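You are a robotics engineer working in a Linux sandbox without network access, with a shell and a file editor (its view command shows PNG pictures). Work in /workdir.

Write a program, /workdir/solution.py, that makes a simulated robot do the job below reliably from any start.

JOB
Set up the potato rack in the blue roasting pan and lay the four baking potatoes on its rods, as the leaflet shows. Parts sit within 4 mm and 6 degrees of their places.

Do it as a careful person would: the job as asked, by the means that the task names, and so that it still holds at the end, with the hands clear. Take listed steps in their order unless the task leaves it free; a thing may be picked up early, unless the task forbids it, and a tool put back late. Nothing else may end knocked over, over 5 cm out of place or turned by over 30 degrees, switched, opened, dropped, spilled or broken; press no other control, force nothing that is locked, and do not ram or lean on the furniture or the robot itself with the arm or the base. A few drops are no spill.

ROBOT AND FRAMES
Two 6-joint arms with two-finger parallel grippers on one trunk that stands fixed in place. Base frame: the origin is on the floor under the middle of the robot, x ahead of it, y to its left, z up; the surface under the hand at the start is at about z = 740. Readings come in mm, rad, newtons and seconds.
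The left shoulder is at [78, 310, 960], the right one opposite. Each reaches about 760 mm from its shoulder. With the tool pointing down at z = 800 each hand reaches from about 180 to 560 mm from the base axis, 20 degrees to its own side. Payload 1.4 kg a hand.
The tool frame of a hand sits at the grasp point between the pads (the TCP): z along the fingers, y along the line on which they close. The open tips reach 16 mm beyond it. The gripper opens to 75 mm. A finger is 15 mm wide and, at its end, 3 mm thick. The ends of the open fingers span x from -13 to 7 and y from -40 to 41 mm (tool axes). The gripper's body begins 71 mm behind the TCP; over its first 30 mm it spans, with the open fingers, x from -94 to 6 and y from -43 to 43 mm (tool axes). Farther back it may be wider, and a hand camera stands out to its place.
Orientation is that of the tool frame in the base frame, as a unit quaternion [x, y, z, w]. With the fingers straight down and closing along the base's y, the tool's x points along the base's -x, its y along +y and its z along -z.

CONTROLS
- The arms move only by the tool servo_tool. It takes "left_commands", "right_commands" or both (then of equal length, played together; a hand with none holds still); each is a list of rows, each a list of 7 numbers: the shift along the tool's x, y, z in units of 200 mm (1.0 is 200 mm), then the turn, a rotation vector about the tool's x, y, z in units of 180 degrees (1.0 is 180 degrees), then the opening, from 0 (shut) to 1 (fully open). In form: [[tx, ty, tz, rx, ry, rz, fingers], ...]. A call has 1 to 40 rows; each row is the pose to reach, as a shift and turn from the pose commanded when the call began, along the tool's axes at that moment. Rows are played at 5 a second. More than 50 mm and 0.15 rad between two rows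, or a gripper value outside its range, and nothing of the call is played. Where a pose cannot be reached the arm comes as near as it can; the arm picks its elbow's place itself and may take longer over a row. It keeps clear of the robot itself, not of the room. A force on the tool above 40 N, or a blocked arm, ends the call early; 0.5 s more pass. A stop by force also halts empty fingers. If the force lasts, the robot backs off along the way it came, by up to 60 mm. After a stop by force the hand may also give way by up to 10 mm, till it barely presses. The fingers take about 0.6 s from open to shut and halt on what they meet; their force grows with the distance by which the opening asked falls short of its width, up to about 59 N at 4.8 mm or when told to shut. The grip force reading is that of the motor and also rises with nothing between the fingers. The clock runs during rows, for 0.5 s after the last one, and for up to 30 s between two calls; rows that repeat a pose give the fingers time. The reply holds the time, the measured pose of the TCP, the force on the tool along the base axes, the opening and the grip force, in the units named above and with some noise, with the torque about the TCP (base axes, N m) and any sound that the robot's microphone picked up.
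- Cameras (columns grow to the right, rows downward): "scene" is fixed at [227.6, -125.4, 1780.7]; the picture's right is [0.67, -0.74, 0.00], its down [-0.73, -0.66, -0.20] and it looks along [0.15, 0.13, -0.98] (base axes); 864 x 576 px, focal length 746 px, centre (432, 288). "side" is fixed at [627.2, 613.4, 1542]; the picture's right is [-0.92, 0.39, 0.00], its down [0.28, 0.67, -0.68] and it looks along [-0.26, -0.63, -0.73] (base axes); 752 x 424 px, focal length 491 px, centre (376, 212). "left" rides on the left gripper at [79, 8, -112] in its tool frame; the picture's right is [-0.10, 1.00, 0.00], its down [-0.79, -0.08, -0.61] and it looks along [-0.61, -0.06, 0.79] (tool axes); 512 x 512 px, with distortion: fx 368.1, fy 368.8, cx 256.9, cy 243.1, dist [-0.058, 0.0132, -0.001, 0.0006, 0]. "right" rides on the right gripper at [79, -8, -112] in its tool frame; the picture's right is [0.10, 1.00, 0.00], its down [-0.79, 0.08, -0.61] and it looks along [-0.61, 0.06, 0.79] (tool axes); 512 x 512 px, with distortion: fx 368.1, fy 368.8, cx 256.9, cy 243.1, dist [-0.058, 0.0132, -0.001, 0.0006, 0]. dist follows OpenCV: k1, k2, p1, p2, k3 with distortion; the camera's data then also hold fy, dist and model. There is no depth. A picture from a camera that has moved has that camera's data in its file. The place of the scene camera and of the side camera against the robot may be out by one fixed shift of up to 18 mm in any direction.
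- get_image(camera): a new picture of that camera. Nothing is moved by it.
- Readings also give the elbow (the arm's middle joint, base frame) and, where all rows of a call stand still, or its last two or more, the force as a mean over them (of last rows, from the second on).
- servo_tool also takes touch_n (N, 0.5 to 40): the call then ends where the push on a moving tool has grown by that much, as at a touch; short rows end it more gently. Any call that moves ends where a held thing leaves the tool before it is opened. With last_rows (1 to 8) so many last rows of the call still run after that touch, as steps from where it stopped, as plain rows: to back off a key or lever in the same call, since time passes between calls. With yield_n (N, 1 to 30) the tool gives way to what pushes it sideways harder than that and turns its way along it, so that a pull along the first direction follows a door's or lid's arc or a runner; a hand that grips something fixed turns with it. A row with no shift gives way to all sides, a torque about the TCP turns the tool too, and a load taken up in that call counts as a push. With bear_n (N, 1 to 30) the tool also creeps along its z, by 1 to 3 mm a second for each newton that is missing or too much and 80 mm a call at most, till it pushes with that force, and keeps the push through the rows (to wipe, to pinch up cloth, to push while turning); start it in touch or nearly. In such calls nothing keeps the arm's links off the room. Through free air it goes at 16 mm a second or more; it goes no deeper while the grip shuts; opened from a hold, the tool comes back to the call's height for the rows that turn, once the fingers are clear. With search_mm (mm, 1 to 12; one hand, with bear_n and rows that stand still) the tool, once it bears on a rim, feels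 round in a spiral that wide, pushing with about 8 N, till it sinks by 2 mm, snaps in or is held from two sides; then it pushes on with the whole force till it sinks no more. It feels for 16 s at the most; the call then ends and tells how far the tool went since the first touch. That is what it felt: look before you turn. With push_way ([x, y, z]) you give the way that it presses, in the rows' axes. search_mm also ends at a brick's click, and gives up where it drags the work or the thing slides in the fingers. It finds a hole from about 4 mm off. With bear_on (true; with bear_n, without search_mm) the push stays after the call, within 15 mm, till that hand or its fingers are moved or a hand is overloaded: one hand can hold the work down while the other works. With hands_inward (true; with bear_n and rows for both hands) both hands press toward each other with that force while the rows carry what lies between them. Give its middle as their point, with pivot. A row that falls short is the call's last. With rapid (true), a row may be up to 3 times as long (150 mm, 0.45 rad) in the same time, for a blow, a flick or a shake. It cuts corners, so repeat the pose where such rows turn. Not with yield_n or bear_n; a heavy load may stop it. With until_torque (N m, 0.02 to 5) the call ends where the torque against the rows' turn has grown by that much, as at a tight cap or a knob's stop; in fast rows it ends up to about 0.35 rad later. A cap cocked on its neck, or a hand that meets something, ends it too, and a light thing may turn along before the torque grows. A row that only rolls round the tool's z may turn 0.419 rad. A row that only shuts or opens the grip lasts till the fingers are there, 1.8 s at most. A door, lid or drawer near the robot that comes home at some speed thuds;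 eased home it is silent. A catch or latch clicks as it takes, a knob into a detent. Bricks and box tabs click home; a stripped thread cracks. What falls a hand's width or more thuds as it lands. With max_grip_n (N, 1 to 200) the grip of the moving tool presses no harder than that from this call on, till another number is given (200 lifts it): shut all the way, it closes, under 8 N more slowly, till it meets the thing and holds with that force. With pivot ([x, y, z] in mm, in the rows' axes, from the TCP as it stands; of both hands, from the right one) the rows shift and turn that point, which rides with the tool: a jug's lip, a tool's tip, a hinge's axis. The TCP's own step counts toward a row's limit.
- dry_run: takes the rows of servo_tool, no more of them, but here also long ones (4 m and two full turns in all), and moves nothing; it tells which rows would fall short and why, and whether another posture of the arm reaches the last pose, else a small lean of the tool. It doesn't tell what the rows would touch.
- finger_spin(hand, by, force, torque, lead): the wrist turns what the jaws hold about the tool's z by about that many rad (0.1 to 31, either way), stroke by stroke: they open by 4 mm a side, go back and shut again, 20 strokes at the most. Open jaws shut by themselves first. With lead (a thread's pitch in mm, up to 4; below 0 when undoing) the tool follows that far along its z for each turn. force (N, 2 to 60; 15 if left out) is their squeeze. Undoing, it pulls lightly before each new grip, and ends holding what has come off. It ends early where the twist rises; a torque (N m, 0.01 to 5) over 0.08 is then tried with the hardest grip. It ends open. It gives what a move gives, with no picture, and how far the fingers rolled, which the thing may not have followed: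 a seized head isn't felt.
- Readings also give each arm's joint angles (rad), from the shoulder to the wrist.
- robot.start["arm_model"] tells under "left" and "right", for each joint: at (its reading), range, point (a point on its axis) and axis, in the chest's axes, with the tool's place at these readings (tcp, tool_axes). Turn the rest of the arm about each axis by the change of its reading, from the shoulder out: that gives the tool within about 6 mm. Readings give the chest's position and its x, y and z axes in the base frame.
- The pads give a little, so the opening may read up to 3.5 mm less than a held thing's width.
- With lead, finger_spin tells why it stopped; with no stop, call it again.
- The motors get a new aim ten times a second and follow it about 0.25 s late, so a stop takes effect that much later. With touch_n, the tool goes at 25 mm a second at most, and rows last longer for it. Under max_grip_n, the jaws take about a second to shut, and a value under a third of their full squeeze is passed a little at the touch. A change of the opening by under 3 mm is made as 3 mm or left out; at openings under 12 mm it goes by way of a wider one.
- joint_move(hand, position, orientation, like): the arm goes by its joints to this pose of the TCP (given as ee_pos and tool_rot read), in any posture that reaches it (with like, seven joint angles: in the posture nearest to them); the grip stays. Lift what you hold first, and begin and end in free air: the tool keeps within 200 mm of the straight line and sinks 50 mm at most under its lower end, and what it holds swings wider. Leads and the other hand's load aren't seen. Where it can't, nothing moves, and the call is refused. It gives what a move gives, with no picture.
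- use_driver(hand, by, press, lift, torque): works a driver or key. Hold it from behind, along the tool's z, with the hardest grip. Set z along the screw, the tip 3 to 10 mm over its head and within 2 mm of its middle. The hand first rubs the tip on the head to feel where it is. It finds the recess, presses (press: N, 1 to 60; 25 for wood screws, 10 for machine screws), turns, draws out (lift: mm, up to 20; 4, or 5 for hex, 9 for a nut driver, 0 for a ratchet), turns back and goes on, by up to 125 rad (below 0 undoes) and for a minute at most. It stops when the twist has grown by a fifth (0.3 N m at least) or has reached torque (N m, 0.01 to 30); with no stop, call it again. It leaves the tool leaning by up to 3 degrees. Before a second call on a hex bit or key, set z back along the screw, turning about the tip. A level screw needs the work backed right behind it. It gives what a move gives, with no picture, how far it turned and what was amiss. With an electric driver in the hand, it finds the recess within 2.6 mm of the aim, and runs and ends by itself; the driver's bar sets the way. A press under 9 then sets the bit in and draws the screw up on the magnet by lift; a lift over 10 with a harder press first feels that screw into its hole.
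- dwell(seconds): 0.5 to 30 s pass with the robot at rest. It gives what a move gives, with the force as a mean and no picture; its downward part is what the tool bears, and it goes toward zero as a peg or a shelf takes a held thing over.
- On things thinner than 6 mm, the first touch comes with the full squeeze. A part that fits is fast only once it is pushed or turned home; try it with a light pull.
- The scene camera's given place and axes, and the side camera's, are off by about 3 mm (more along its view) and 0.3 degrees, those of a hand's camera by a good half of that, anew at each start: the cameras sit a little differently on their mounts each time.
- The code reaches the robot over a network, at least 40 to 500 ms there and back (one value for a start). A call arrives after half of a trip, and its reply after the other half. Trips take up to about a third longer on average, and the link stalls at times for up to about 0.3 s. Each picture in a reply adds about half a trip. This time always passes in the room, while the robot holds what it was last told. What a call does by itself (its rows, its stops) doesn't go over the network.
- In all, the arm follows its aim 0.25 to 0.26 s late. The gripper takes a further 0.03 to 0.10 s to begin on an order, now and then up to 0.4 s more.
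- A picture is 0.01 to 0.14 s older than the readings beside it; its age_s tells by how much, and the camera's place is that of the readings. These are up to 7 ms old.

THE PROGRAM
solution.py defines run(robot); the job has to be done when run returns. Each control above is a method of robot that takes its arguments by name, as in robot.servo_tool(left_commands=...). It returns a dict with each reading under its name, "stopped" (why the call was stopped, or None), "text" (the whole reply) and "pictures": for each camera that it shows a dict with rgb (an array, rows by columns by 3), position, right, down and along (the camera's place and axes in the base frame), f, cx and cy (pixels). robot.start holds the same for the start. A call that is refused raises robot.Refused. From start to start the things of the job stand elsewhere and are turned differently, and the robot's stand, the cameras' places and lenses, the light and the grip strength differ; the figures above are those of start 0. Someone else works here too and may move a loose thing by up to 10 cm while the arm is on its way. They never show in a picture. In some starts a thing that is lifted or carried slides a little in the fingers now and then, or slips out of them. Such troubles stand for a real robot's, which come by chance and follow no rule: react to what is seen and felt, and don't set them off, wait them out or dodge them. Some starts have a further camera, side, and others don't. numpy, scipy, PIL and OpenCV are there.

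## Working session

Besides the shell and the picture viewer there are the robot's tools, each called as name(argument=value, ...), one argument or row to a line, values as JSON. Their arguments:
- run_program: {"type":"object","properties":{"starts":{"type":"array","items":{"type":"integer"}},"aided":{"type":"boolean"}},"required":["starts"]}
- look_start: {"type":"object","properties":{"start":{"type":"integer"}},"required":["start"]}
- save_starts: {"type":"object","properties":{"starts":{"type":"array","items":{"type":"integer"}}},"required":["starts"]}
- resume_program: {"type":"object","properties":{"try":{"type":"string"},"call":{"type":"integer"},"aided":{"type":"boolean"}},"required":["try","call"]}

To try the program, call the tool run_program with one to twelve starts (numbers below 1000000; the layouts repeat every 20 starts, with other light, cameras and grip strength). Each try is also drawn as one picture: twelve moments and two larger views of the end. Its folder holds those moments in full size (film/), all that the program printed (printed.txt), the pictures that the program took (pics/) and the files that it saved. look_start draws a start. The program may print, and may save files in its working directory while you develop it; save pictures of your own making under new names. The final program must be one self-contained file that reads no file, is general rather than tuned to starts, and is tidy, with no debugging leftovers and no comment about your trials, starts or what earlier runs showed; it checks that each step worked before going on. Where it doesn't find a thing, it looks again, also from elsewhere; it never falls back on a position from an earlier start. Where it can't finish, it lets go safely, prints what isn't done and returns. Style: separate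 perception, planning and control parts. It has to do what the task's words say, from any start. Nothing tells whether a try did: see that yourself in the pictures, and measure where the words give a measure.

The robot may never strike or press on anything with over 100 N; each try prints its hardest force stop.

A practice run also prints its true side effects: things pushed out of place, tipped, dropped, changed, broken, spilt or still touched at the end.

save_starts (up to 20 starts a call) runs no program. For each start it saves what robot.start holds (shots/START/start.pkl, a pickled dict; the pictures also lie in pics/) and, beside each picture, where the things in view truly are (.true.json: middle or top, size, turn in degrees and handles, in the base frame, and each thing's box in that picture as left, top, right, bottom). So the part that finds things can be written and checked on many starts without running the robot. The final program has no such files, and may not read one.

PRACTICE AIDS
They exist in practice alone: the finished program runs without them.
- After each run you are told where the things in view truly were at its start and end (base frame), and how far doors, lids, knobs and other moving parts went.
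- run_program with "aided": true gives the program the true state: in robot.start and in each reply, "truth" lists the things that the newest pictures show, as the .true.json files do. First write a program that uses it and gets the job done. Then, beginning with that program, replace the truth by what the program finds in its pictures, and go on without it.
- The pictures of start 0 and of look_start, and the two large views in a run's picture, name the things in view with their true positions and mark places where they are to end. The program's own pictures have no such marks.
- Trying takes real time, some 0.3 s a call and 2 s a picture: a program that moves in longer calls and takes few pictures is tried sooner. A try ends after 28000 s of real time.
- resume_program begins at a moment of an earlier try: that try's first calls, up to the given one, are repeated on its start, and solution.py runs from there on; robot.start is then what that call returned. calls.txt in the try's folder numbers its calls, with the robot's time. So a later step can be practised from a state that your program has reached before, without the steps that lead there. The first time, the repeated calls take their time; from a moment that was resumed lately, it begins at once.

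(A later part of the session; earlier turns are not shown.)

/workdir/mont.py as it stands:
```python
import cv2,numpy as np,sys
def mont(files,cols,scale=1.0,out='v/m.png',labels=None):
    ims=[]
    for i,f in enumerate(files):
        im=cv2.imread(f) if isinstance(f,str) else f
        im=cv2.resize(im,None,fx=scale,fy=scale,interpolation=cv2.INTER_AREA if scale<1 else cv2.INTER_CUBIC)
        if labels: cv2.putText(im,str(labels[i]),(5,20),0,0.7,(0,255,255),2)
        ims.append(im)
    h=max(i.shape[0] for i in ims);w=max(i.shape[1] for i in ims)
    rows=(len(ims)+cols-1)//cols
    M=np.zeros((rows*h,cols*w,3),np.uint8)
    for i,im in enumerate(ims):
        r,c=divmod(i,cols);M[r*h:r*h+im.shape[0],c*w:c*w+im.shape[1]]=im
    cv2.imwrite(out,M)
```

```bash
cd /workdir && cat src/40_plan.py src/45_world.py src/36_stray.py
```

```text
# ======================================================================================
# PLANNING
# ======================================================================================

def grasp(pitch, roll, point):
    """The tool's pose in a thing's frame: closing across it, with the camera on its -x side."""
    return pose(rot_x(roll) @ rot_y(-pitch) @ DOWN, point)


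def lifted(T, height):
    return shift(0, 0, height) @ T


def aim_camera(mount, target, yaw, pitch, distance, row_angle):
    """The tool's pose that puts a target so far from the camera, and so many degrees up the picture."""
    R = rot_z(yaw) @ rot_y(-pitch) @ DOWN
    sight = apply(mount, distance * np.array([0, -np.sin(row_angle * DEG), np.cos(row_angle * DEG)]))
    return pose(R, np.asarray(target, float) - R @ sight)


def hand_balls(opening):
    """The hand as balls in the tool's frame: x, y, z and radius."""
    balls = [(85, 0, -122, 24), (45, 0, -130, 22), (-44, 0, -135, 42), (-44, 0, -185, 42)]
    for side in (1, -1):
        y = opening / 2
        balls += [(2, side * (y + 1.5), 13, 4), (-2, side * (y + 3), 0, 7), (-6, side * (y + 6), -18, 11),
                  (-12, side * (y + 10), -42, 17), (-36, side * (y + 10), -55, 15),
                  (-12, side * max(28, y + 12), -82, 20), (-74, side * max(28, y + 12), -88, 20)]
    return np.array(balls, float)


def box_balls(low, high, radius):
    """A long thing as a row of balls along its x."""
    xs = np.linspace(low[0] + radius, high[0] - radius, int((high[0] - low[0]) / 14) + 1)
    zs = np.unique([low[2] + radius, high[2] - radius])
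    return np.array([(x, 0, z, radius) for x in xs for z in zs], float)


def moved_balls(T, balls):
    return np.c_[apply(T, balls[:, :3]), balls[:, 3]]


def gap_between(balls, others):
    return (norm(balls[:, None, :3] - others[:, :3], axis=2) - balls[:, 3:] - others[:, 3]).min(initial=np.inf)


class Room:
    """What the arms have to keep clear of: the table and a set of named boxes."""

    def __init__(self):
        self.boxes, self.table = {}, TABLE_Z

    def put(self, name, T, low, high, rounding=0.0):
        self.boxes[name] = (inv(T), (np.asarray(low) + high) / 2, (np.asarray(high) - low) / 2 - rounding, rounding)

    def put_part(self, name, part, T):
        self.put(name, T, part.vertices.min(0), part.vertices.max(0))

    def clearance(self, balls, ignore=()):
        least = (balls[:, 2] - balls[:, 3]).min() - self.table
        for name, (to_box, middle, half, rounding) in self.boxes.items():
            if name not in ignore and name[0] not in ignore:
                beyond = np.abs(apply(to_box, balls[:, :3]) - middle) - half
                gaps = norm(np.maximum(beyond, 0), axis=1) + np.minimum(beyond.max(1), 0) - balls[:, 3]
                least = min(least, gaps.min() - rounding)
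        return least


class Planner:
    """Postures and paths for one arm, in its true joint angles."""

    SEED = np.array([0.0, 0.8, 1.2, 0.6, 1.57, 0.0])

    def __init__(self, hand, calibration, room):
        self.hand, self.calibration, self.room = hand, calibration, room
        self.chain = calibration.chains[hand]
        self.load = np.zeros((0, 4))
        self.opening = 75.0
        self.other_arm = np.zeros((0, 4))

    def angles(self, T, margin=0.07, seed=None):
        """The angles for a pose, or None unless it is well within reach."""
        if seed is None:
            seed = self.SEED + [np.arctan2(310 - T[1, 3] * SIDE[self.hand], T[0, 3] - 78), 0, 0, 0, 0, 0]
        q = self.chain.inverse(T, seed)
        if q is None:
            return None
        readings = q - self.calibration.offsets(self.hand)
        room = min((readings - self.chain.range[:, 0]).min(), (self.chain.range[:, 1] - readings).min())
        return q if room > margin and readings[2] > 0.38 + margin else None

    def balls(self, q, loaded=True):
        """The arm, the hand and what it holds, as balls in the base frame."""
        T, joints, _ = self.chain.frames(q)
        forearm = [np.r_[joints[2] + (joints[3] - joints[2]) * t, 42] for t in (0, 0.33, 0.67, 1)]
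        return np.vstack([moved_balls(T, np.vstack([hand_balls(self.opening)] + [self.load] * loaded)), forearm])

    def clearance(self, q):
        balls = self.balls(q)
        least = self.room.clearance(balls)
        trunk = np.hypot(np.maximum(balls[:, 0] - 130, 0), np.maximum(np.abs(balls[:, 1]) - 150, 0))
        return min(least, (trunk - balls[:, 3]).min(), gap_between(balls, self.other_arm) - 20)

    def cheapest(self, choices, gap):
        """Of some (cost, pose) in rising order, the best pose that has that much room and little strain."""
        best = (np.inf, None)
        for cost, T in choices:
            if cost >= best[0]:
                break
            q = self.angles(T)
            if q is not None and cost + 4 * self.strain(T) < best[0] and self.clearance(q) >= gap:
                best = (cost + 4 * self.strain(T), T)
        return best[1]

    def strain(self, T):
        """0 for a pose that the arm takes with its elbow well bent, 1 at full stretch, infinite beyond that."""
        q = self.angles(T, 0.04)
        return np.inf if q is None else max(0.0, (58 - q[2] / DEG) / 32)

    def leaning(self, seat, held, price=0.025):
        """A seat, rolled toward the robot as far as that saves more strain than `price` for each degree."""
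        seats = {lean: seat @ pose(rot_x(SIDE[self.hand] * lean)) for lean in range(0, 40, 2)}
        return seats[min(seats, key=lambda lean: self.strain(seats[lean] @ inv(held)) + price * lean)]

    def raised(self, q, frame, height):
        """The angles at which the shoulder alone has raised a frame on the tool."""
        rate = frame[2, :3] @ self.chain.jacobian(q, frame)[:3, 1]
        return q + [0, height / rate, 0, 0, 0, 0]

    def between(self, a, b, step):
        """Angles on the way from a to b, about `step` mm apart at the tool."""
        A, B = self.chain.forward(a), self.chain.forward(b)
        length = max(norm(B[:3, 3] - A[:3, 3]), 300 * norm(rotvec(inv(A) @ B)), 300 * np.abs(b - a).max())
        count = max(1, int(np.ceil(length / step)))
        return [a + (b - a) * k / count for k in range(1, count + 1)]

    def straight(self, q, T, step):
        """Angles that take the tool along a straight line; None if that leaves the arm's reach."""
        A, path = self.chain.forward(q), []
        way = to_twist(inv(A) @ T)
        count = max(1, int(np.ceil(max(norm(way[:3]), 300 * norm(way[3:])) / step)))
        for k in range(1, count + 1):
            q = self.angles(A @ from_twist(way * k / count), 0.01, q)
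            if q is None:
                return None
            path.append(q)
        return path

    def route(self, q, T, gap=15.0):
        """Waypoints to a pose that keep clear of everything; None if there are none."""
        goal = self.angles(T, 0.02)
        if goal is None:
            return None
        A, ends = self.chain.forward(q), (self.clearance(q), self.clearance(goal))
        detours = [(0, 0), (25, 0), (50, 0), (40, 50), (85, 0), (80, 60), (130, 40), (110, 130)]
        leave = [self._detour(A, q, *d) for d in detours]
        enter = [self._detour(T, goal, *d) for d in detours]
        for i, j in sorted(itertools.product(range(len(detours)), repeat=2), key=lambda p: (max(p), sum(p))):
            if leave[i] is None or enter[j] is None:
                continue
            waypoints = [q] + [leave[i]] * (i > 0) + [enter[j]] * (j > 0) + [goal]
            path = [p for a, b in zip(waypoints, waypoints[1:]) for p in self.between(a, b, 15)]
            if all(self.clearance(p) >= min(gap, ends[0] - 2 + 2 * k, ends[1] - 2 + 2 * (len(path) - 1 - k))
                   for k, p in enumerate(path)):
                return waypoints[1:]
        return None

    def _detour(self, T, q, up, back):
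        inward = unit([78 - T[0, 3], 310 * SIDE[self.hand] - T[1, 3], 0])
        angles = self.angles(shift(*(back * inward + [0, 0, up])) @ T, 0.03, q)
        return self.raised(q, T, up) if angles is None and not back else angles


def plan_grip(planner, room, poses, grips, opening):
    """Of a loose part's poses and the grips on it, the first pair that is in reach and has room; or None."""
    for strain, grip, T in itertools.product((0.3, 0.8), grips, poses):
        tool = T @ grip
        if (tool[2, 2] < -0.6 and room.clearance(moved_balls(tool, hand_balls(opening))) > -1
                and planner.strain(tool) < strain and planner.strain(tool @ shift(0, 0, -50)) < 1):
            return T, grip
    return None


def plan_meeting(giver, taker, held, grip):
    """A plate's pose in the air at which the hand that holds it can pass it to the other; or None."""
    best = (np.inf, None)
    turns = itertools.product(range(0, 360, 20), range(-90, 91, 20), (0, -25, 25))
    for (yaw, roll, pitch), x in itertools.product(turns, (400, 470)):
        T = pose(rot_z(yaw) @ rot_x(roll) @ rot_y(pitch), (x, 0, TABLE_Z + 190)) @ shift(*-PLATE.middle)
        given = giver.angles(T @ inv(held), 0.15)
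        taken = None if given is None else taker.angles(T @ grip, 0.15)
        if taken is None or taker.angles(T @ grip @ shift(0, 0, -50)) is None:
            continue
        cost = norm(np.array([given, taken])[:, 2:] - [1.6, 0.3, 1.57, 0])
        if cost < best[0] and gap_between(giver.balls(given, loaded=False), taker.balls(taken)) > 12:
            best = (cost, T)
    return best[1]


def potato_grip(pitch, roll):
    return grasp(pitch, roll, (0, 0, 0)) @ shift(0, 0, -9)


POTATO_APPROACH = shift(-15, 0, -55)
Move = collections.namedtuple("Move", "cost hand potato place pitch grip roll")


def plan_potato(planner, potato, place, seat, most_roll, most_strain, failures):
    """The best way for one arm to take a potato and lay it on a seat; None if there is none.

    The potato may be left rolled by `most_roll`. Ways that have failed cost more.
    """
    def roomy(T, gap):
        return (planner.room.clearance(moved_balls(T, hand_balls(53)), [("potato", potato)]) > 2.3
                and planner.room.clearance(moved_balls(T, hand_balls(68)), [("potato", potato)]) > gap)

    body = moved_balls(seat, box_balls((-44, 0, -24), (44, 0, 24), 24))
    if planner.room.clearance(body, [("potato", potato), "rod", "plate", "pan"]) < 0:
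        return None
    ways = []
    for pitch, lean in itertools.product((18, 25, 32, 38, 44, 50), range(-15, 22, 3)):
        roll = SIDE[planner.hand] * lean
        strain = planner.strain(seat @ potato_grip(pitch, roll))
        if strain < most_strain and roomy(seat @ potato_grip(pitch, roll), 1):
            cost = 2 * strain + (lean / 22) ** 2 + ((pitch - 27) / 22) ** 2 + failures[planner.hand, place, pitch]
            ways += [(cost + bool(left) * (1 + abs(left) / 20), pitch, roll, left)
                     for left in range(-most_roll, most_roll + 1, 3)]
    shoulder = np.array([78, 310 * SIDE[planner.hand], 0])
    lying = upright(potato.pose, (potato.pose[:3, 3] - shoulder) * [1, 1, 0])
    for cost, pitch, roll, left in sorted(ways):
        T = lying @ potato_grip(pitch, roll - left)
        if (abs(roll - left) < 23 and roomy(T, 3) and planner.strain(T) < most_strain + 0.15
                and planner.strain(T @ POTATO_APPROACH) < 1):
            return Move(cost, planner.hand, potato, place, pitch, inv(potato.pose) @ T, left)
    return None


def plate_seat(side):
    return shift(0, 110 * side, PAN_FLOOR)


def rod_seat(x):
    return flat_pose(x, 0, ROD_SEAT, 90)


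def potato_seat(place):
    return flat_pose(*place, POTATO_SEAT, 90)


class Workplace:
    """What is known of the things on the table.

    A part of the rack is `stored` (its pose on the holder or the rest), `loose` (its pose where it
    was seen last), in a hand, or `fitted` (the key to its seat in the pan).
    """

    def __init__(self, calibration, room, found):
        self.calibration, self.room = calibration, room
        self.pan = Landmark("pan", PAN_OUTLINE, PAN, calibration, found["pan"])
        self.holder = Landmark("holder", HOLDER[0], HOLDER, calibration, found["holder"])
        self.rest = Landmark("rest", REST[0], REST, calibration, found["rest"])
        self.potatoes = [Potato(T) for T in found["potatoes"]]
        self.plates, self.rods, self.loose, self.in_hand, self.last_plate = [], [], [], None, None
        self.fitted, self.store = {PLATE: self.plates, ROD: self.rods}, {PLATE: self.holder, ROD: self.rest}
        self.stored = {PLATE: [flat_pose(x, 0, 6, 90) for x in HOLDER_SLOTS[::-1]],
                       ROD: [shift(0, y, 22) for y in REST_PLACES[::-1]]}
        room.put(("leaflet",), shift(self.pan.pose[0, 3] + 100, self.pan.pose[1, 3], TABLE_Z) @ pose(rot_y(30)),
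                 (0, -240, 0), (100, 240, 320))
        room.put(("others",), shift(0, self.rest.pose[1, 3] - 130, TABLE_Z), (330, -400, 0), (800, 0, 120))
        self.refresh()

    def rack(self):
        """The parts that are in the pan, as boxes by name."""
        boxes = {("plate", side): ((-81, 110 * side - 4, 0), (81, 110 * side + 4, 56)) for side in self.plates}
        boxes.update({("rod", x): ((x - 4, -122, ROD_SEAT - 4), (x + 4, 122, ROD_SEAT + 4)) for x in self.rods})
        return boxes

    @property
    def due(self):
        """The kind of part that is being fitted."""
        return PLATE if len(self.plates) < 2 else ROD

    def accounted_for(self, part):
        """The poses of the parts of one kind that are stored or fitted."""
        seats = map(plate_seat if part is PLATE else rod_seat, self.fitted[part])
        return [self.store[part].pose @ T for T in self.stored[part]] + [self.pan.pose @ T for T in seats]

    def lose(self, T):
        """Notes that a part has come down somewhere below this pose."""
        self.loose.append(lifted(T, TABLE_Z + 25 - apply(T, self.due.middle)[2]))

    @property
    def laid(self):
        return {potato.place: potato for potato in self.potatoes if potato.place}

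    def refresh(self):
        """Tells the room where things are now."""
        room, pan = self.room, self.pan.pose
        room.table = self.calibration.table
        room.boxes = {name: box for name, box in room.boxes.items() if name[0] in ("leaflet", "others")}
        room.put(("pan",), pan, (-85, -135, 0), (85, 135, 28))
        room.put(("holder",), self.holder.pose, (-38, -88, 0), (38, 88, 58 if len(self.plates) < 2 else 18))
        room.put(("rest",), self.rest.pose, (-122, -66, 0), (122, 66, 30))
        for name, (low, high) in self.rack().items():
            room.put(name, pan, low, high, 4 if name[0] == "rod" else 0)
        for k, T in enumerate(self.loose):
            room.put_part(("loose", k), self.due, T)
        for potato in self.potatoes:
            if potato is not self.in_hand:
                room.put(("potato", potato), potato.pose, (-44, -27, -21), (44, 27, 21), 17)

    def solids(self):
        """A finer room for the fingers, in which the pan is hollow and the stores bear only what is stored."""
        room = Room()
        room.table = self.room.table
        room.boxes = {name: box for name, box in self.room.boxes.items()
                      if name[0] not in ("pan", "holder", "rest", "loose")}
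        for landmark, boxes in ((self.pan, PAN_BOXES), (self.holder, HOLDER[0].boxes), (self.rest, REST[0].boxes)):
            for k, box in enumerate(boxes):
                room.put((landmark, k), landmark.pose, *box)
        for part, poses in self.stored.items():
            for k, T in enumerate(poses):
                room.put_part((part, k), part, self.store[part].pose @ T)
        return room

    def beside_rack(self, view):
        for box in self.rack().values():
            view = view.without(apply(self.pan.pose, corners(*box)), 1)
        return view

    def others(self, potato):
        return [other for other in self.potatoes if other is not potato]

    def beside_potatoes(self, view):
        for potato in self.laid.values():
            view = view.without(potato.vertices, 8)
        return view

    def plate_top(self, side):
        return PlateTop().covered(((x - 7, -125 - 110 * side, 37), (x + 7, 125 - 110 * side, 51)) for x in self.rods)

    def see_pan(self, view):
        return self.pan.sight(self.beside_potatoes(view), self.rack().values())

    def see_plate(self, view, pan, side):
        """The pose of a plate that stands in the pan, or None if it isn't seen there."""
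        seat, shapes, doubt = pan @ plate_seat(side), [self.plate_top(side)], spread(2.5, 2, 1.2, 1.5, 0.3, 0.5)
        starts = [seat @ shift(x, 0, 0) for x in (0, -3, 3, -6, 6)]
        starts += [self.last_plate @ shift(x, 0, 0) for x in (0, -1.5, 1.5) if self.last_plate is not None]
        fit = max((fit_shape(shapes, [view], seat, doubt, (12, 8, 5, 3, 2), T) for T in starts
                   if norm(T[:3, 3] - seat[:3, 3]) < 10), key=lambda fit: fit.count)
        if not fit.good(50, 0.65):
            return None
        self.last_plate = fit.pose
        return fit.pose

    def see_rod(self, view, pan, x):
        """Whether a rod is seen to lie in its notches at both ends."""
        shapes = [Placed(self.plate_top(side), plate_seat(side)) for side in self.plates]
        plates = max((fit_shape(shapes, [view], pan, spread(4, 3, 2, 0.4, 0.4, 0.8), (10, 6, 4, 3, 2), pan @ shift(*way, 0))
                      for way in ((0, 0), (5, 0), (-5, 0), (0, 5), (0, -5))), key=lambda fit: fit.count)
        seat = plates.pose @ rod_seat(x)
        rod = fit_shape([RodShaft(-1)], [view], seat, spread(0.1, 3, 3, 0.01, 2, 2), (14, 8, 5, 5))
        ends = apply(inv(seat) @ rod.pose, [(-110, 0, 0), (110, 0, 0)])
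        note('rod check',view.index,plates.count,round(plates.share,2),rod.count,round(rod.share,2),ends[:,1:].ravel())
        return plates.good(80, 0.6) and rod.good(12, 0.6) and norm(ends[:, 1:], axis=1).max() < 3.5

    def see_rack(self, view, T, doubt):
        """The pose of the finished rack, going by its rods and plates; None if it isn't seen near T."""
        shapes = ([Placed(RodShaft(1), rod_seat(x)) for x in self.rods]
                  + [Placed(self.plate_top(side), plate_seat(side)) for side in self.plates])
        view = self.beside_potatoes(view)
        starts = [T @ shift(0, k * doubt[1], 0) for k in ((0, 1.3, -1.3) if doubt[1] > 1 else (0,))]
        fit = max((fit_shape(shapes, [view], T, doubt, (22, 14, 8, 5, 3, 2), start) for start in starts),
                  key=lambda fit: fit.count)
        note('rack seen',view.index,fit.count,round(fit.share,2),tw(inv(T)@fit.pose))
        return fit.pose if fit.good(12, 0.35) else None




class NewEdges(TopView):
    """The edges in a fixed camera's picture that weren't in an earlier one, for finding a dropped part."""

    CELL = 1.5

    def __init__(self, view, earlier, near, reach):
        super().__init__(view, near[:2] - reach, near[:2] + reach, TABLE_Z + 25)
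        now, before = self.directions(view), self.directions(earlier)
        ways = now * np.clip(1 - 1.5 * (before * now.conj()).real / (np.abs(now) + 1e-6), 0, 1) * self.known
        self.ways = [cv2.GaussianBlur(part.astype(np.float32), (0, 0), 0.7) for part in (ways.real, ways.imag)]

    def directions(self, view):
        """Each cell's edge as a complex number: twice its angle, and a length of up to 1."""
        light = view.sample(self.view.project(self.places), cv2.GaussianBlur(np.log(view.image + 20), (0, 0), 0.6))
        steps = np.gradient(light, axis=0) + 1j * np.gradient(light, axis=1)
        return (steps ** 2).sum(2) / ((np.abs(steps) ** 2).sum(2) + 0.03 ** 2)

    def agreement(self, part, T):
        """For each cell, how well the edges agree (up to 1) when the part is slid there from the middle."""
        eye = self.view.eye
        points, tangents = part.visible(apply(inv(T), eye), 3 / norm(T[:3, 3] - eye))
        rays = apply(T, [points, points + 0.1 * tangents]) - eye
        flat = (eye + rays * (self.z - eye[2]) / rays[..., 2:] - apply(T, part.middle)) @ [1, 1j, 0] / self.CELL
        ways = -np.exp(2j * np.angle(flat[1] - flat[0]))
        weights = ((ways[:, None] * ways.conj()).real > 0.7).sum(1) ** -0.5
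        cells = np.round([flat[0].real, flat[0].imag]).astype(int)
        half = np.abs(cells).max(1)
        kernel = np.zeros(2 * half + 1, complex)
        np.add.at(kernel, tuple(cells + half[:, None]), ways * weights / weights.sum())
        return sum(cv2.filter2D(image, -1, weight.astype(np.float32), borderType=cv2.BORDER_CONSTANT)
                   for image, weight in zip(self.ways, (kernel.real, kernel.imag)))

    def likeliest(self, part, count):
        """The part's likeliest poses as (agreement, pose), the best first. Their heights aren't known."""
        found, best, centred = [], [], shift(*-part.middle)
        for attitude in part.attitudes():
            score = self.agreement(part, pose(attitude, self.places.mean((0, 1))) @ centred)
            cell = np.unravel_index(score.argmax(), score.shape)
            found.append((score[cell], pose(attitude, self.places[cell]) @ centred))
        for score, T in sorted(found, key=lambda pair: -pair[0]):
            if len(best) < count and all(part.apart(T, other) > 10 for _, other in best):
                best.append((score, T))
        return best


def fit_loose(part, views, guesses, eye, known):
    """The pose of a loose part in views from several sides, or None. Each guess is tried at all heights
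    on its line of sight from the eye. The known poses are those of the other parts of its kind."""
    doubt, slides, fits = spread(8, 5, 6, part.ROLL, 8, 4), np.outer(np.arange(-22, 22.1, 0.5), [1, 0, 0]), []
    for guess, height in itertools.product(guesses, range(4, 62, 8)):
        middle = apply(guess, part.middle)
        T = shift(*(middle - eye) * (TABLE_Z + height - middle[2]) / (middle - eye)[2]) @ guess
        T = fit_shape(part.features, views, T, doubt, (12, 8, 5)).pose
        scores = sum(shape.scores(view, T, slides) for shape in part.features for view in views)
        fit = fit_shape(part.features, views, T @ shift(*slides[scores.argmax()]), doubt, (5, 4, 3, 2))
        if fit.good(60, 0.55) and all(part.apart(fit.pose, other) > 10 for other in known):
            fits.append(fit)
    note('loose fits',sorted([(f.count,round(f.share,2)) for f in fits],key=lambda f:-f[0]*f[1]**2)[:4])
    return max(fits, key=lambda fit: fit.count * fit.share ** 2).pose if fits else None
```

```bash
cd /workdir && cat e5.py; grep -v "^   fit" runs/029_start8/log.txt | cut -c1-220 | head -70
```

```text
import traceback
def slip(arm,rng,tilt,aside):
    T=arm.tool@arm.held
    if tilt or aside: arm.line(T@shift(0,aside,0)@pose(rot_x(tilt))@inv(arm.held),12,False)
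    for g in ((arm.opening+8)/75,0): r=arm.robot.servo_tool(**{arm.hand+'_commands':[[0,0,0,0,0,0,g]]*4})
    arm.reply=r;say('INJECT drop',arm.hand,round(tilt),round(aside,1))
    raise Trouble('injected')
def run(robot):
    try:
        st=Station(Spy(robot));st.attempt(FindThings(st,'find'));rng=np.random.default_rng(int(abs(st.place.pan.pose[0,3])*100))
        steps=[SetPlate(st,'right'),SetPlate(st,'left'),LayRod(st,1,-21),LayRod(st,2,-55)]
        k=int(rng.random()<0.4);todo={steps[k]:'lift',steps[2+rng.integers(2)]:rng.choice(['lift','side','over'])}
        lift=FitPart.lift;so=LayRod.stand_off
        def lift_(s,arm,j):
            lift(s,arm,j);m=todo.get(s)
            if m=='lift' and isinstance(s,SetPlate):
                del todo[s];way=rng.choice([-1,1]) if k==0 else 1
                sgn=way*np.sign((arm.tool@arm.held)[0,1]);slip(arm,rng,-sgn*rng.uniform(10,18),sgn*rng.uniform(5,9))
            if m=='lift': del todo[s];slip(arm,rng,0,rng.normal(0,6))
            if m=='side': del todo[s];arm.travel(shift(0,60,10)@arm.tool@pose(rot_z(rng.normal(0,15))));slip(arm,rng,0,0)
        def so_(s):
            r=so(s)
            if todo.get(s)=='over': del todo[s];slip(s.arm,rng,0,0)
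            return r
        FitPart.lift=lift_;LayRod.stand_off=so_
        while steps and st.attempt(steps[0]): steps.pop(0)
        st.stand_down();say('left to do',len(steps))
    except Exception: say(traceback.format_exc())
    finally: dump()
chi [0.69 3.73 2.52 1.06 2.81 2.06 3.29 2.57 1.92 0.72 2.98 1.24 2.19] pan [565.9   49.98 739.64   0.     0.     0.46] [([575.0, 46.0, 754.0], -90.0, 0)]
INJECT drop right -11 7.0
TROUBLE the right plate injected 9
likely [(0.51, [422.0, 45.0, 754.0]), (0.5, [420.0, 45.0, 765.0]), (0.36, [424.0, 43.0, 776.0])] [425.89  40.11 739.38]
loose fits [(476, 0.62), (474, 0.62), (474, 0.62), (474, 0.62)]
found loose 9 [-119.21   -7.76   21.68   73.25   66.67   64.14] ('TRUE', [-121.0, -7.0, 20.0], -95, 90)
grip plan right None
grip plan left None
plate in hand 13 189 0.81 [ 1.68 -0.54 -1.39  0.26 -1.   -0.14]
plate in hand 14 199 0.87 [-0.07  0.14 -0.01 -0.05 -0.01  0.03]
plate in hand 15 202 0.88 [-0.24 -0.08  0.07  0.08 -0.   -0.03]
plate in hand 16 202 0.87 [ 0.    0.01  0.21 -0.17 -0.02 -0.08]
aligned 1 [ 2.58  1.39 62.51  0.5  -5.38 -0.09] ('TRUE', [-1.0, -109.0, 68.0], 0, 5)
  sunk 14.2 33.0
  sunk 10.3 22.7
plate in hand 17 180 0.79 [ 0.51  0.06 -0.25  0.03 -0.07 -0.03]
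  sunk 5.1 17.0
seated [ 2.76  0.87 -1.26 -0.23 -0.81 -0.04] [-2.7, -1.0, -1.0]
left [-1.13  2.37 -2.19  0.07  0.18 -0.03] ('TRUE', [-1.0, -110.0, 30.0], 0, 0)
likely [(0.5, [422.0, 45.0, 754.0]), (0.5, [420.0, 46.0, 765.0]), (0.37, [424.0, 45.0, 776.0])] [419.63  42.35 762.16]
loose fits [(485, 0.6), (483, 0.59), (478, 0.59), (478, 0.59)]
found loose 19 [-120.9    -5.39   30.39   59.52   54.02   71.74] ('TRUE', [-121.0, -7.0, 20.0], -95, 90)
grip plan left None
grip plan right [-38.     9.85  27.74 -80.     0.     0.  ]
TROUBLE the left plate the fingers missed the plate 22
likely [(0.49, [429.0, 42.0, 765.0]), (0.47, [432.0, 42.0, 754.0]), (0.36, [435.0, 42.0, 776.0])] [420.44  44.12 762.77]
loose fits [(456, 0.59), (451, 0.59), (449, 0.59), (449, 0.58)]
found loose 22 [-110.25   -7.69   21.72   71.21   71.48   67.92] ('TRUE', [-111.0, -8.0, 20.0], -90, 90)
grip plan left None
grip plan right [-40.91  13.69  26.   -89.64  -9.42   9.42]
TROUBLE the left plate what the right hand held has left it 25
TROUBLE the left plate row 1 steps farther than a row can; nothing moved 25
MOVED pan [-29.46 -17.3    0.     0.     0.    12.37]
MOVED holder [-16.33  -7.76  -0.     0.     0.     9.28]
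TROUBLE the left plate the pan isn't to be seen 26
TROUBLE the left plate no plate is to be found that the fingers can get at 26
TROUBLE the left plate no plate is to be found that the fingers can get at 26
left to do 3
```

```bash
cd /workdir && ls runs/029_start8 runs/029_start8/film; tail -22 runs/029_start8/calls.txt | cut -c1-260; cat runs/029_start8/printed.txt | cut -c1-300 | tail -12
```

```text
runs/029_start8:
calls.txt
film
film.png
log.txt
moves.pkl
pics
printed.txt
solution.py
truths.pkl
views.pkl

runs/029_start8/film:
00_0s.png
01_18s.png
02_40s.png
03_65s.png
04_83s.png
05_112s.png
06_134s.png
07_159s.png
08_202s.png
09_236s.png
10_270s.png
11_303s.png
112 247.6 s servo_tool
113 253.5 s servo_tool
114 255.6 s dwell
115 257.7 s dwell
116 260.0 s dwell
117 262.1 s dwell
118 265.6 s servo_tool
119 269.9 s servo_tool
120 270.1 s get_image
121 276.0 s servo_tool
122 276.2 s get_image
123 279.0 s dwell
124 281.1 s dwell
125 285.2 s servo_tool
126 285.4 s get_image
127 289.4 s dwell
128 291.5 s dwell
129 291.7 s get_image
130 296.0 s dwell
131 298.2 s dwell
132 300.3 s dwell
133 302.4 s dwell
INJECT drop right -11 7.0
Trouble with the right plate: injected
Trouble with the left plate: the fingers missed the plate
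Trouble with the left plate: what the right hand held has left it
Trouble with the left plate: row 1 steps farther than a row can; nothing moved
Trouble with the left plate: the pan isn't to be seen
Trouble with the left plate: no plate is to be found that the fingers can get at
Trouble with the left plate: no plate is to be found that the fingers can get at
left to do 3
```

View /workdir/runs/029_start8/film.png

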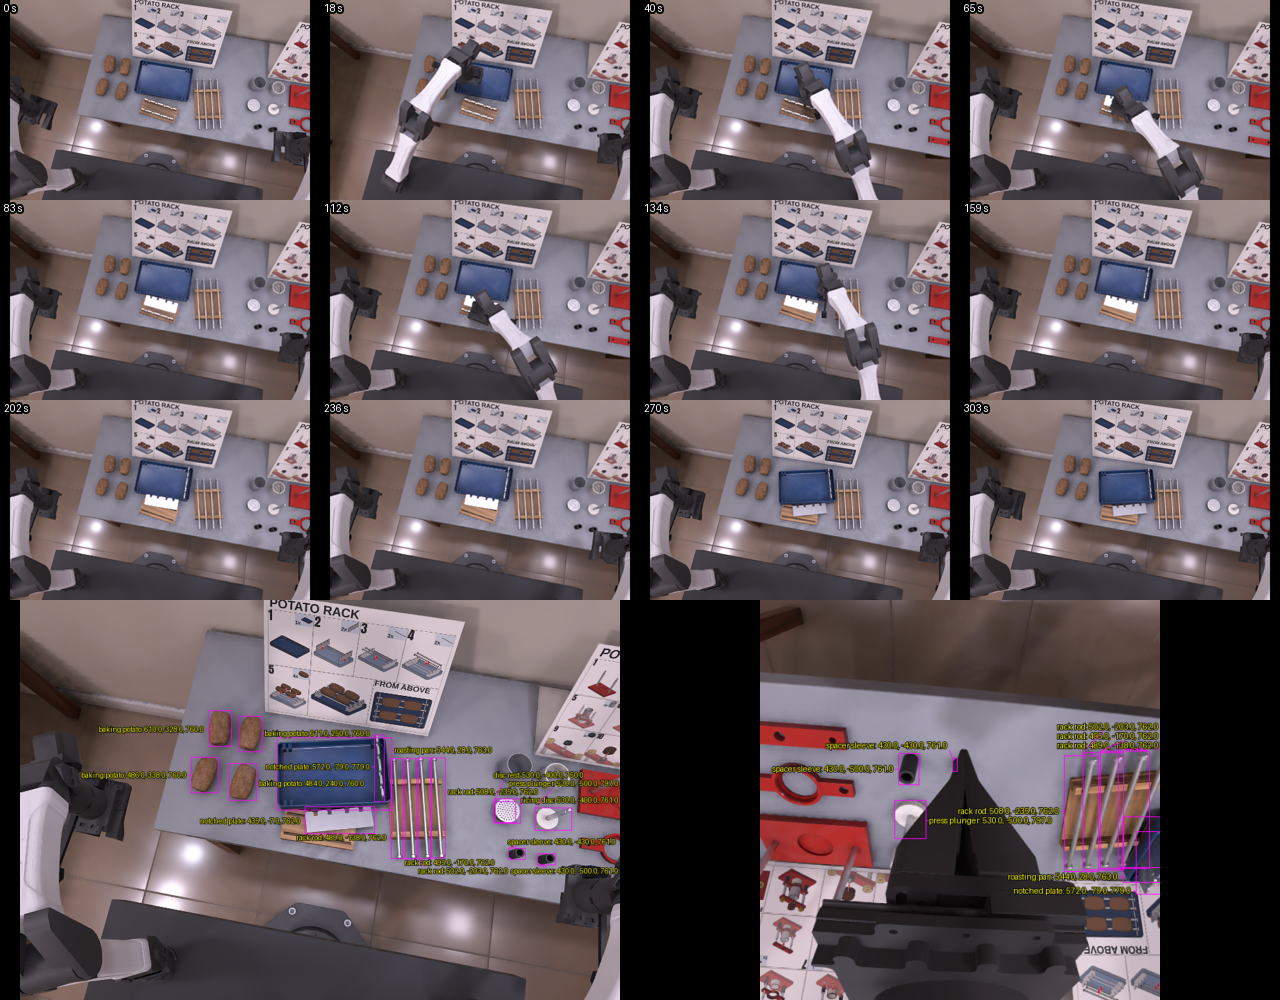

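```bash
cd /workdir && grep -v "^   fit" runs/029_start9/log.txt | cut -c1-200 | head -60; cat dev.py | head -80
```

```text
chi [0.69 0.94 2.49 1.82 1.63 0.96 0.64 0.73 0.52 0.79 0.81 0.87] pan [573.15  50.53 739.42   0.     0.    -0.07] [([585.0, 50.0, 754.0], -90.0, 0)]
TROUBLE the right plate the plate isn't where the fingers took it 10
plate in hand 10 147 0.68 [ -8.25   0.87 -23.57  -0.18  11.49   1.24]
plate in hand 11 144 0.66 [ 0.59  0.11 -0.42  0.08 -0.81  0.42]
plate in hand 12 149 0.69 [ 1.01  0.1  -0.43  0.16 -0.29  0.01]
plate in hand 13 152 0.7 [ 2.27  0.08 -1.1   0.09 -0.66 -0.12]
plate in hand 14 160 0.74 [ 2.18  0.08 -1.14  0.09 -0.44 -0.09]
plate in hand 15 154 0.72 [ 0.1  -0.04  0.02  0.02  0.03 -0.01]
plate in hand 16 149 0.7 [ 0.02 -0.01 -0.01  0.03  0.08  0.01]
aligned 5 [ 2.88  1.67 64.32  1.52 -6.29  0.2 ] ('TRUE', [0.0, -111.0, 69.0], -1, 6)
  sunk 14.3 36.0
  sunk 11.5 24.6
  sunk 0.5 24.0
plate in hand 17 157 0.74 [-0.02 -0.01  0.08 -0.04 -0.08  0.01]
plate in hand 18 162 0.75 [-0.05  0.03 -0.01  0.    0.06  0.01]
plate in hand 19 161 0.75 [-0.03 -0.01 -0.03 -0.    0.04  0.01]
plate in hand 20 158 0.74 [-0.01 -0.02 -0.05 -0.02 -0.03 -0.02]
plate in hand 21 155 0.72 [ 0.14  0.01 -0.12  0.02  0.04  0.01]
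plate in hand 22 157 0.74 [-0.14 -0.    0.12 -0.01  0.07 -0.01]
aligned 5 [ 4.31  2.3  64.46  0.32 -5.62  0.14] ('TRUE', [1.0, -110.0, 70.0], -2, 5)
  sunk 15.1 34.5
  sunk 10.5 24.0
  sunk 0.3 23.8
plate in hand 23 158 0.75 [-0.03 -0.01  0.04 -0.01 -0.04 -0.02]
plate in hand 24 156 0.74 [-0.06 -0.04  0.06 -0.03 -0.04 -0.  ]
aligned 1 [ 2.31  2.03 65.62  0.75 -5.63  0.29] ('TRUE', [-1.0, -110.0, 70.0], -1, 5)
  sunk 13.9 36.8
  sunk 10.9 26.0
  sunk 3.0 23.0
  sunk -0.1 23.1
plate in hand 25 156 0.73 [ 0.1  -0.   -0.06 -0.   -0.17 -0.02]
plate in hand 26 157 0.73 [ 0.03  0.02 -0.02  0.   -0.05  0.01]
aligned 1 [ 3.61  1.09 65.72  0.71 -5.9  -0.42] ('TRUE', [0.0, -111.0, 71.0], -2, 5)
  sunk 17.5 33.7
  sunk 10.2 23.5
  sunk 0.2 23.3
plate in hand 27 155 0.73 [ 0.04 -0.01 -0.    0.02 -0.21 -0.  ]
aligned 0 [ 3.4   2.62 63.89  0.37 -5.78 -0.02] ('TRUE', [0.0, -110.0, 69.0], -2, 5)
  sunk 15.3 33.9
  sunk 9.7 24.2
  sunk 0.5 23.7
plate in hand 28 165 0.77 [ 0.03 -0.01 -0.01  0.01 -0.09 -0.01]
plate in hand 29 164 0.77 [ 0.08  0.01 -0.08  0.    0.03  0.01]
plate in hand 30 164 0.76 [-0.14  0.    0.1   0.02 -0.1   0.  ]
plate in hand 31 160 0.75 [-0.11 -0.    0.05 -0.02  0.03  0.01]
aligned 3 [ 0.85  0.38 62.62  0.84 -5.61 -0.06] ('TRUE', [-3.0, -112.0, 68.0], -2, 5)
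  sunk 11.4 36.3
  sunk 11.9 24.4
  sunk 0.4 24.0
plate in hand 32 162 0.76 [ 0.03  0.02 -0.01  0.02 -0.04 -0.01]
plate in hand 33 155 0.72 [ 0.21  0.01 -0.19  0.01  0.12  0.01]
aligned 1 [ 1.39  2.73 61.79  0.49 -5.24  0.91] ('TRUE', [-2.0, -110.0, 67.0], -1, 5)
  sunk 9.0 37.3
  sunk 12.0 25.3
  sunk 1.0 24.4
plate in hand 34 162 0.76 [-0.15 -0.02  0.16 -0.01 -0.33 -0.01]
plate in hand 35 163 0.76 [-0.01  0.01 -0.04 -0.    0.24  0.01]
plate in hand 36 162 0.75 [ 0.11  0.02 -0.09  0.03  0.01  0.  ]
plate in hand 37 163 0.76 [-0.03 -0.    0.01  0.02  0.03  0.01]
plate in hand 38 161 0.76 [-0.01  0.01 -0.01  0.   -0.04  0.01]
from lib import *
import pickle
from mont import mont
np.set_printoptions(precision=2,suppress=True,linewidth=170)
def draw(view,uvs,scale=1,cols=((0,255,0),(0,0,255),(0,255,255),(255,0,255),(255,255,0))*3,crop=None):
    im=cv2.resize(view.rgb[:,:,::-1].copy(),None,fx=scale,fy=scale,interpolation=cv2.INTER_CUBIC)
    for uv,c in zip(uvs,cols):
        for p in uv:
            if np.abs(p).max()<5000:
                x,y=(int(v) for v in np.round((p+0.5)*scale-0.5));cv2.rectangle(im,(x,y),(x+(scale>1),y+(scale>1)),c,-1)
    return im if crop is None else im[crop[1]*scale:crop[3]*scale,crop[0]*scale:crop[2]*scale]
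def old_views(run,start):
    st=pickle.load(open(f'shots/{start}/start.pkl','rb'));ch={h:Chain(st,h) for h in HANDS};V=[];prev={}
    for t,c,r,last,cmd in pickle.load(open(f'runs/{run}/log.pkl','rb')):
        v=View(r['pictures'][c]);v.name=c;v.tag=t
        if c in HANDS:
            v.joints=read_joints(ch[c],last,c);v.mount=inv(ch[c].forward(v.joints))@v.given;v.opening=last[c+'_gripper_width']
        V.append(v)
    return ch,V
def old_views(run,start):
    st=pickle.load(open(f'shots/{start}/start.pkl','rb'));ch={h:Chain(st,h) for h in HANDS};V=[];prev={}
    for t,c,r,last,cmd in pickle.load(open(f'runs/{run}/log.pkl','rb')):
        v=View(c,r['pictures'][c]);v.tag=t
        if c in HANDS:
            q=read_joints(ch[c],last,c);v.opening=last[c+'_gripper_width'];pq=prev.get(c,q);prev[c]=q;v.ride(q,np.clip((q-pq)/(0.3*DEG),-1,1),inv(ch[c].forward(q))@v.given,v.opening)
        V.append(v)
    return ch,V
def tw(T):
    t=to_twist(T);return np.r_[t[:3],t[3:]/DEG]
def show(v,shapes,T,scale=2,crop=None,reach=3):
    U=[];M=[]
    for sh in shapes:
        p,uv,n=sh.outline(v,T)
        if len(p): o,ok=sh.match(v,uv,n,reach);U.append(uv);M.append((uv+n*o[:,None])[ok])
    return draw(v,[np.vstack(U),np.vstack(M)] if U else [],scale,crop=crop)
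import json
def truth(i,name): return [x for x in json.load(open(f'shots/{i}/pics/000_scene.true.json'))['things'] if x['name']==name]
import glob
def rundir(n): return glob.glob(f'runs/{n:03d}_*' if isinstance(n,int) else f'runs/{n[0]:03d}_start{n[1]}')[0]
def load_views(n):
    vs,fits=pickle.load(open(rundir(n)+'/views.pkl','rb'));V=[]
    for d in vs:
        v=View.__new__(View);v.__dict__.update(d);v.rgb=v.rgb if v.rgb.ndim==3 else cv2.imdecode(v.rgb,1);v.image=white_balanced(v.rgb);v.light=cv2.GaussianBlur(np.log(v.image.mean(2)+20),(0,0),0.9);v.free=np.ones(v.rgb.shape[:2],bool)
        if v.joints is not None: v.ride(v.joints,v.slack,v.mount,v.opening)
        V.append(v)
    return V,fits
def overlay(n,idx,scale=1,cols=3,out='v/a.png',crop=None,marks=True):
    V,F=load_views(n);ims=[]
    for i in idx:
        U=[f[1] for f in F if f[0]==i];M=[f[2] for f in F if f[0]==i]
        ims.append(draw(V[i],[np.vstack(U),np.vstack(M)] if U and marks else [],scale,crop=crop))
    mont(ims,cols,1.0,out,idx)
def follows(n,a=0,b=None):
    M,F=pickle.load(open(rundir(n)+'/moves.pkl','rb'))
    for k,f in list(enumerate(F))[a:b]:
        print(k,f['hand'][0],f['n'],'want',(f['goal']-f['a0'])/DEG,'miss',(f['a1']-f['goal'])/DEG,'aim-r',(f['aim']-f['r1'])/DEG,'droop',f['droop']/DEG)
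```

```bash
cd /workdir && cat dbg.py e1.py; grep -n "class PlateEdgeOn" -A48 src/25_things.py
```

```text
# ---------------- dev only
import pickle,time
np.set_printoptions(precision=2,suppress=True,linewidth=200)
def tw(T):
    t=to_twist(T);return np.r_[t[:3],t[3:]/DEG]
VIEWS=[];MOVES=[];FOLLOWS=[];FITS=[];TRUTH={};TRUTHS=[]
_look=Arm.look
def look_(s):
    v=_look(s);v.index=len(VIEWS);v.truth=TRUTH.get('t');v.opening=s.opening;VIEWS.append(v)
    if len(VIEWS)>5: w=VIEWS[-6];w.image=w.light=w.free=None;w.rgb=cv2.imencode('.png',w.rgb)[1]
    return v
Arm.look=look_
_fit=fit_shape
def fit_shape(shapes,views,guess,doubt,reaches=(6,4,3,2),start=None):
    f=_fit(shapes,views,guess,doubt,reaches,start)
    if reaches[-1]<4:
        for v in views:
            U=[];M=[]
            for sh in shapes:
                n,p,m,_=sh.find(v,f.pose,3)
                if n: U.append(v.project(apply(f.pose,p)) if isinstance(sh,(Skin,Placed,Masked)) else sh.outline(v,f.pose)[1]);M.append(m)
            if U: FITS.append((getattr(v,'index',-1),np.vstack(U),np.vstack(M)))
        LOG.append(fmt('   fit',[getattr(v,'index',-1) for v in views],type(shapes[0]).__name__,f.count,round(f.share,2),tw(inv(guess)@f.pose)))
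    return f
class Spy:
    def __init__(s,r): s.r=r;s.start=r.start;s.Refused=r.Refused;s.n=0
    def __getattr__(s,k):
        def f(**kw):
            r=getattr(s.r,k)(**kw);s.n+=1
            if k=='servo_tool': MOVES.append((s.n,kw,{a:b for a,b in r.items() if a not in ('pictures','truth')}))
            if r.get('truth'):
                TRUTH['t']=r['truth'];TRUTHS.append((s.n,r['truth']))
            if r.get('stopped') or 'sound' in r['text'].lower(): say('  !!',s.n,r.get('stopped'),[l for l in r['text'].split('\n') if 'sound' in l.lower() or 'hear' in l.lower()])
            return r
        return f
LOG=[]
def fmt(*a): return ' '.join(str(x) for x in a)
def note(*a): LOG.append(fmt(*a))
def say(*a): note(*a);print(*a)
def rel_true(name,arm):
    p=true('pan');t=true(name)
    if not p or not t: return None
    P=flat_pose(*p[0][0][:2],740,p[0][1]+90);c,y,tilt=min(t,key=lambda x:norm(np.array(x[0])-arm.tool[:3,3]))
    return 'TRUE',apply(inv(P),c).round(1).tolist(),round((y-p[0][1]-90+45)%90-45),tilt
def rel_near(name,at):
    p=true('pan');t=true(name)
    if not p or not t: return None
    P=flat_pose(*p[0][0][:2],740,p[0][1]+90);c,y,tilt=min(t,key=lambda x:norm(np.array(x[0])-at))
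    return 'TRUE',apply(inv(P),c).round(1).tolist(),round(y-p[0][1]-90),tilt
def rel_place(place):
    p=true('pan');t=true('potato')
    if not p or not t: return None
    P=flat_pose(*p[0][0][:2],740,p[0][1]+90);c,y,tilt=min(t,key=lambda x:norm(apply(inv(P),x[0])[:2]-place))
    return 'TRUE',(apply(inv(P),c)-[*place,68]).round(1).tolist(),round((y-p[0][1]+90)%180-90),tilt
def dump(job=None):
    open('log.txt','w').write('\n'.join(LOG))
    out=[]
    for v in VIEWS:
        w=copy.copy(v);w.image=None;w.light=None;w.free=None;out.append(w.__dict__)
    pickle.dump((out,FITS),open('views.pkl','wb'));pickle.dump(TRUTHS,open('truths.pkl','wb'));pickle.dump((MOVES,FOLLOWS),open('moves.pkl','wb'))
def true(name):
    t=TRUTH.get('t',[]);t=t['things'] if isinstance(t,dict) else t
    return [(x['centre'],x['yaw'],x['tilt']) for x in t if name in x['name']]

_follow=Arm.follow
def follow_(s,path,*a,**k):
    r0=s.readings.copy();a0=s.angles.copy();aim0=s.aim.copy();d0=s.droop.copy()
    try: _follow(s,path,*a,**k)
    finally: FOLLOWS.append(dict(hand=s.hand,n=len(path),r0=r0,a0=a0,aim0=aim0,goal=np.array(path[-1]),a1=s.angles.copy(),r1=s.readings.copy(),aim=s.aim.copy(),droop=d0))
Arm.follow=follow_

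def final_report(job):
    job.overview()
    p=true('pan')
    if not p: return
    P=flat_pose(*p[0][0][:2],740,p[0][1]+90);out=[]
    say('FINAL',' '.join('%s,%s,%s/%d/%d'%(*np.round(r[1]).astype(int),r[2],r[3]) for r in map(rel_place,LayPotatoes.PLACES) if r))
import traceback
_run=run
def run(robot):
    try: final_report(_run(Spy(robot)))
    except Exception: say(traceback.format_exc())
    finally: dump()
144:class PlateEdgeOn(Plate):
145-    """A plate as a hand sees it from in line with it: its near end and its top."""
146-
147-    def edges(self, eye, spacing):
148-        points, tangents = super().edges(eye, spacing)
149-        keep = (points[:, 0] < -79.9) | (points[:, 2] > 48.9)
150-        return points[keep], tangents[keep]
151-
152-    def search(self, view, T, pivot, distance, turn):
153-        """Slides and turns the plate in its own plane till the steps of its top lie on edges."""
154-        points, tangents = self.edges(apply(inv(T), view.eye), 2e-3)
155-        points = np.unique(points[np.abs(tangents[:, 1]) > 0.9].round(2) * [1, 0, 1], axis=0)
156-        points = points[~np.any([behind_box(points, apply(inv(T), view.eye), *box) for box in self.covers], 0)]
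157-        light = cv2.GaussianBlur(np.log(view.image.mean(2) + 20), (0, 0), sigmaX=1.5, sigmaY=0.7)
158-        strength = np.minimum(np.abs(np.gradient(light, axis=0)), 0.07) * view.free
159-        steps = np.arange(-distance, distance + 0.1, 0.4)
160-        moves = np.array([(x, 0, z) for x in steps for z in steps])
161-        best = (-np.inf, T)
162-        for angle in np.arange(-turn, turn + 0.1, 0.4):
163-            turned = shift(*pivot) @ pose(rot_y(angle)) @ shift(*-np.asarray(pivot, float))
164-            score = view.sample(view.project(apply(T, apply(turned, points) + moves[:, None])), strength).sum(1)
165-            score = score * (1 - 0.004 * norm(moves, axis=1) - 0.004 * abs(angle))
166-            if score.max() > best[0]:
167-                best = (score.max(), T @ shift(*moves[score.argmax()]) @ turned)
168-        return best[1]
169-
170-
171-class PlateTop(Plate):
172-    """What shows of a plate above the pan's rim."""
173-
174-    def edges(self, eye, spacing):
175-        points, tangents = super().edges(eye, spacing)
176-        return points[points[:, 2] > 30], tangents[points[:, 2] > 30]
177-
178-
179-class RodShaft(Shape):
180-    """The shaft of a rod over the blue pan; from aslant, only its upper (1) or lower (-1) edge.
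181-
182-    The rod's frame is at its middle, with x along it and z up.
183-    """
184-
185-    def __init__(self, edge):
186-        self.edge = edge
187-
188-    def edges(self, eye, spacing):
189-        distance = np.hypot(eye[1], eye[2])
190-        angles = np.arctan2(eye[2], eye[1]) + np.array([1, -1]) * np.arccos(min(1.0, 4 / distance))
191-        touches = np.c_[np.zeros(2), 4 * np.cos(angles), 4 * np.sin(angles)]
192-        reach = np.array([[102.0, 0, 0], [-102.0, 0, 0]])
```

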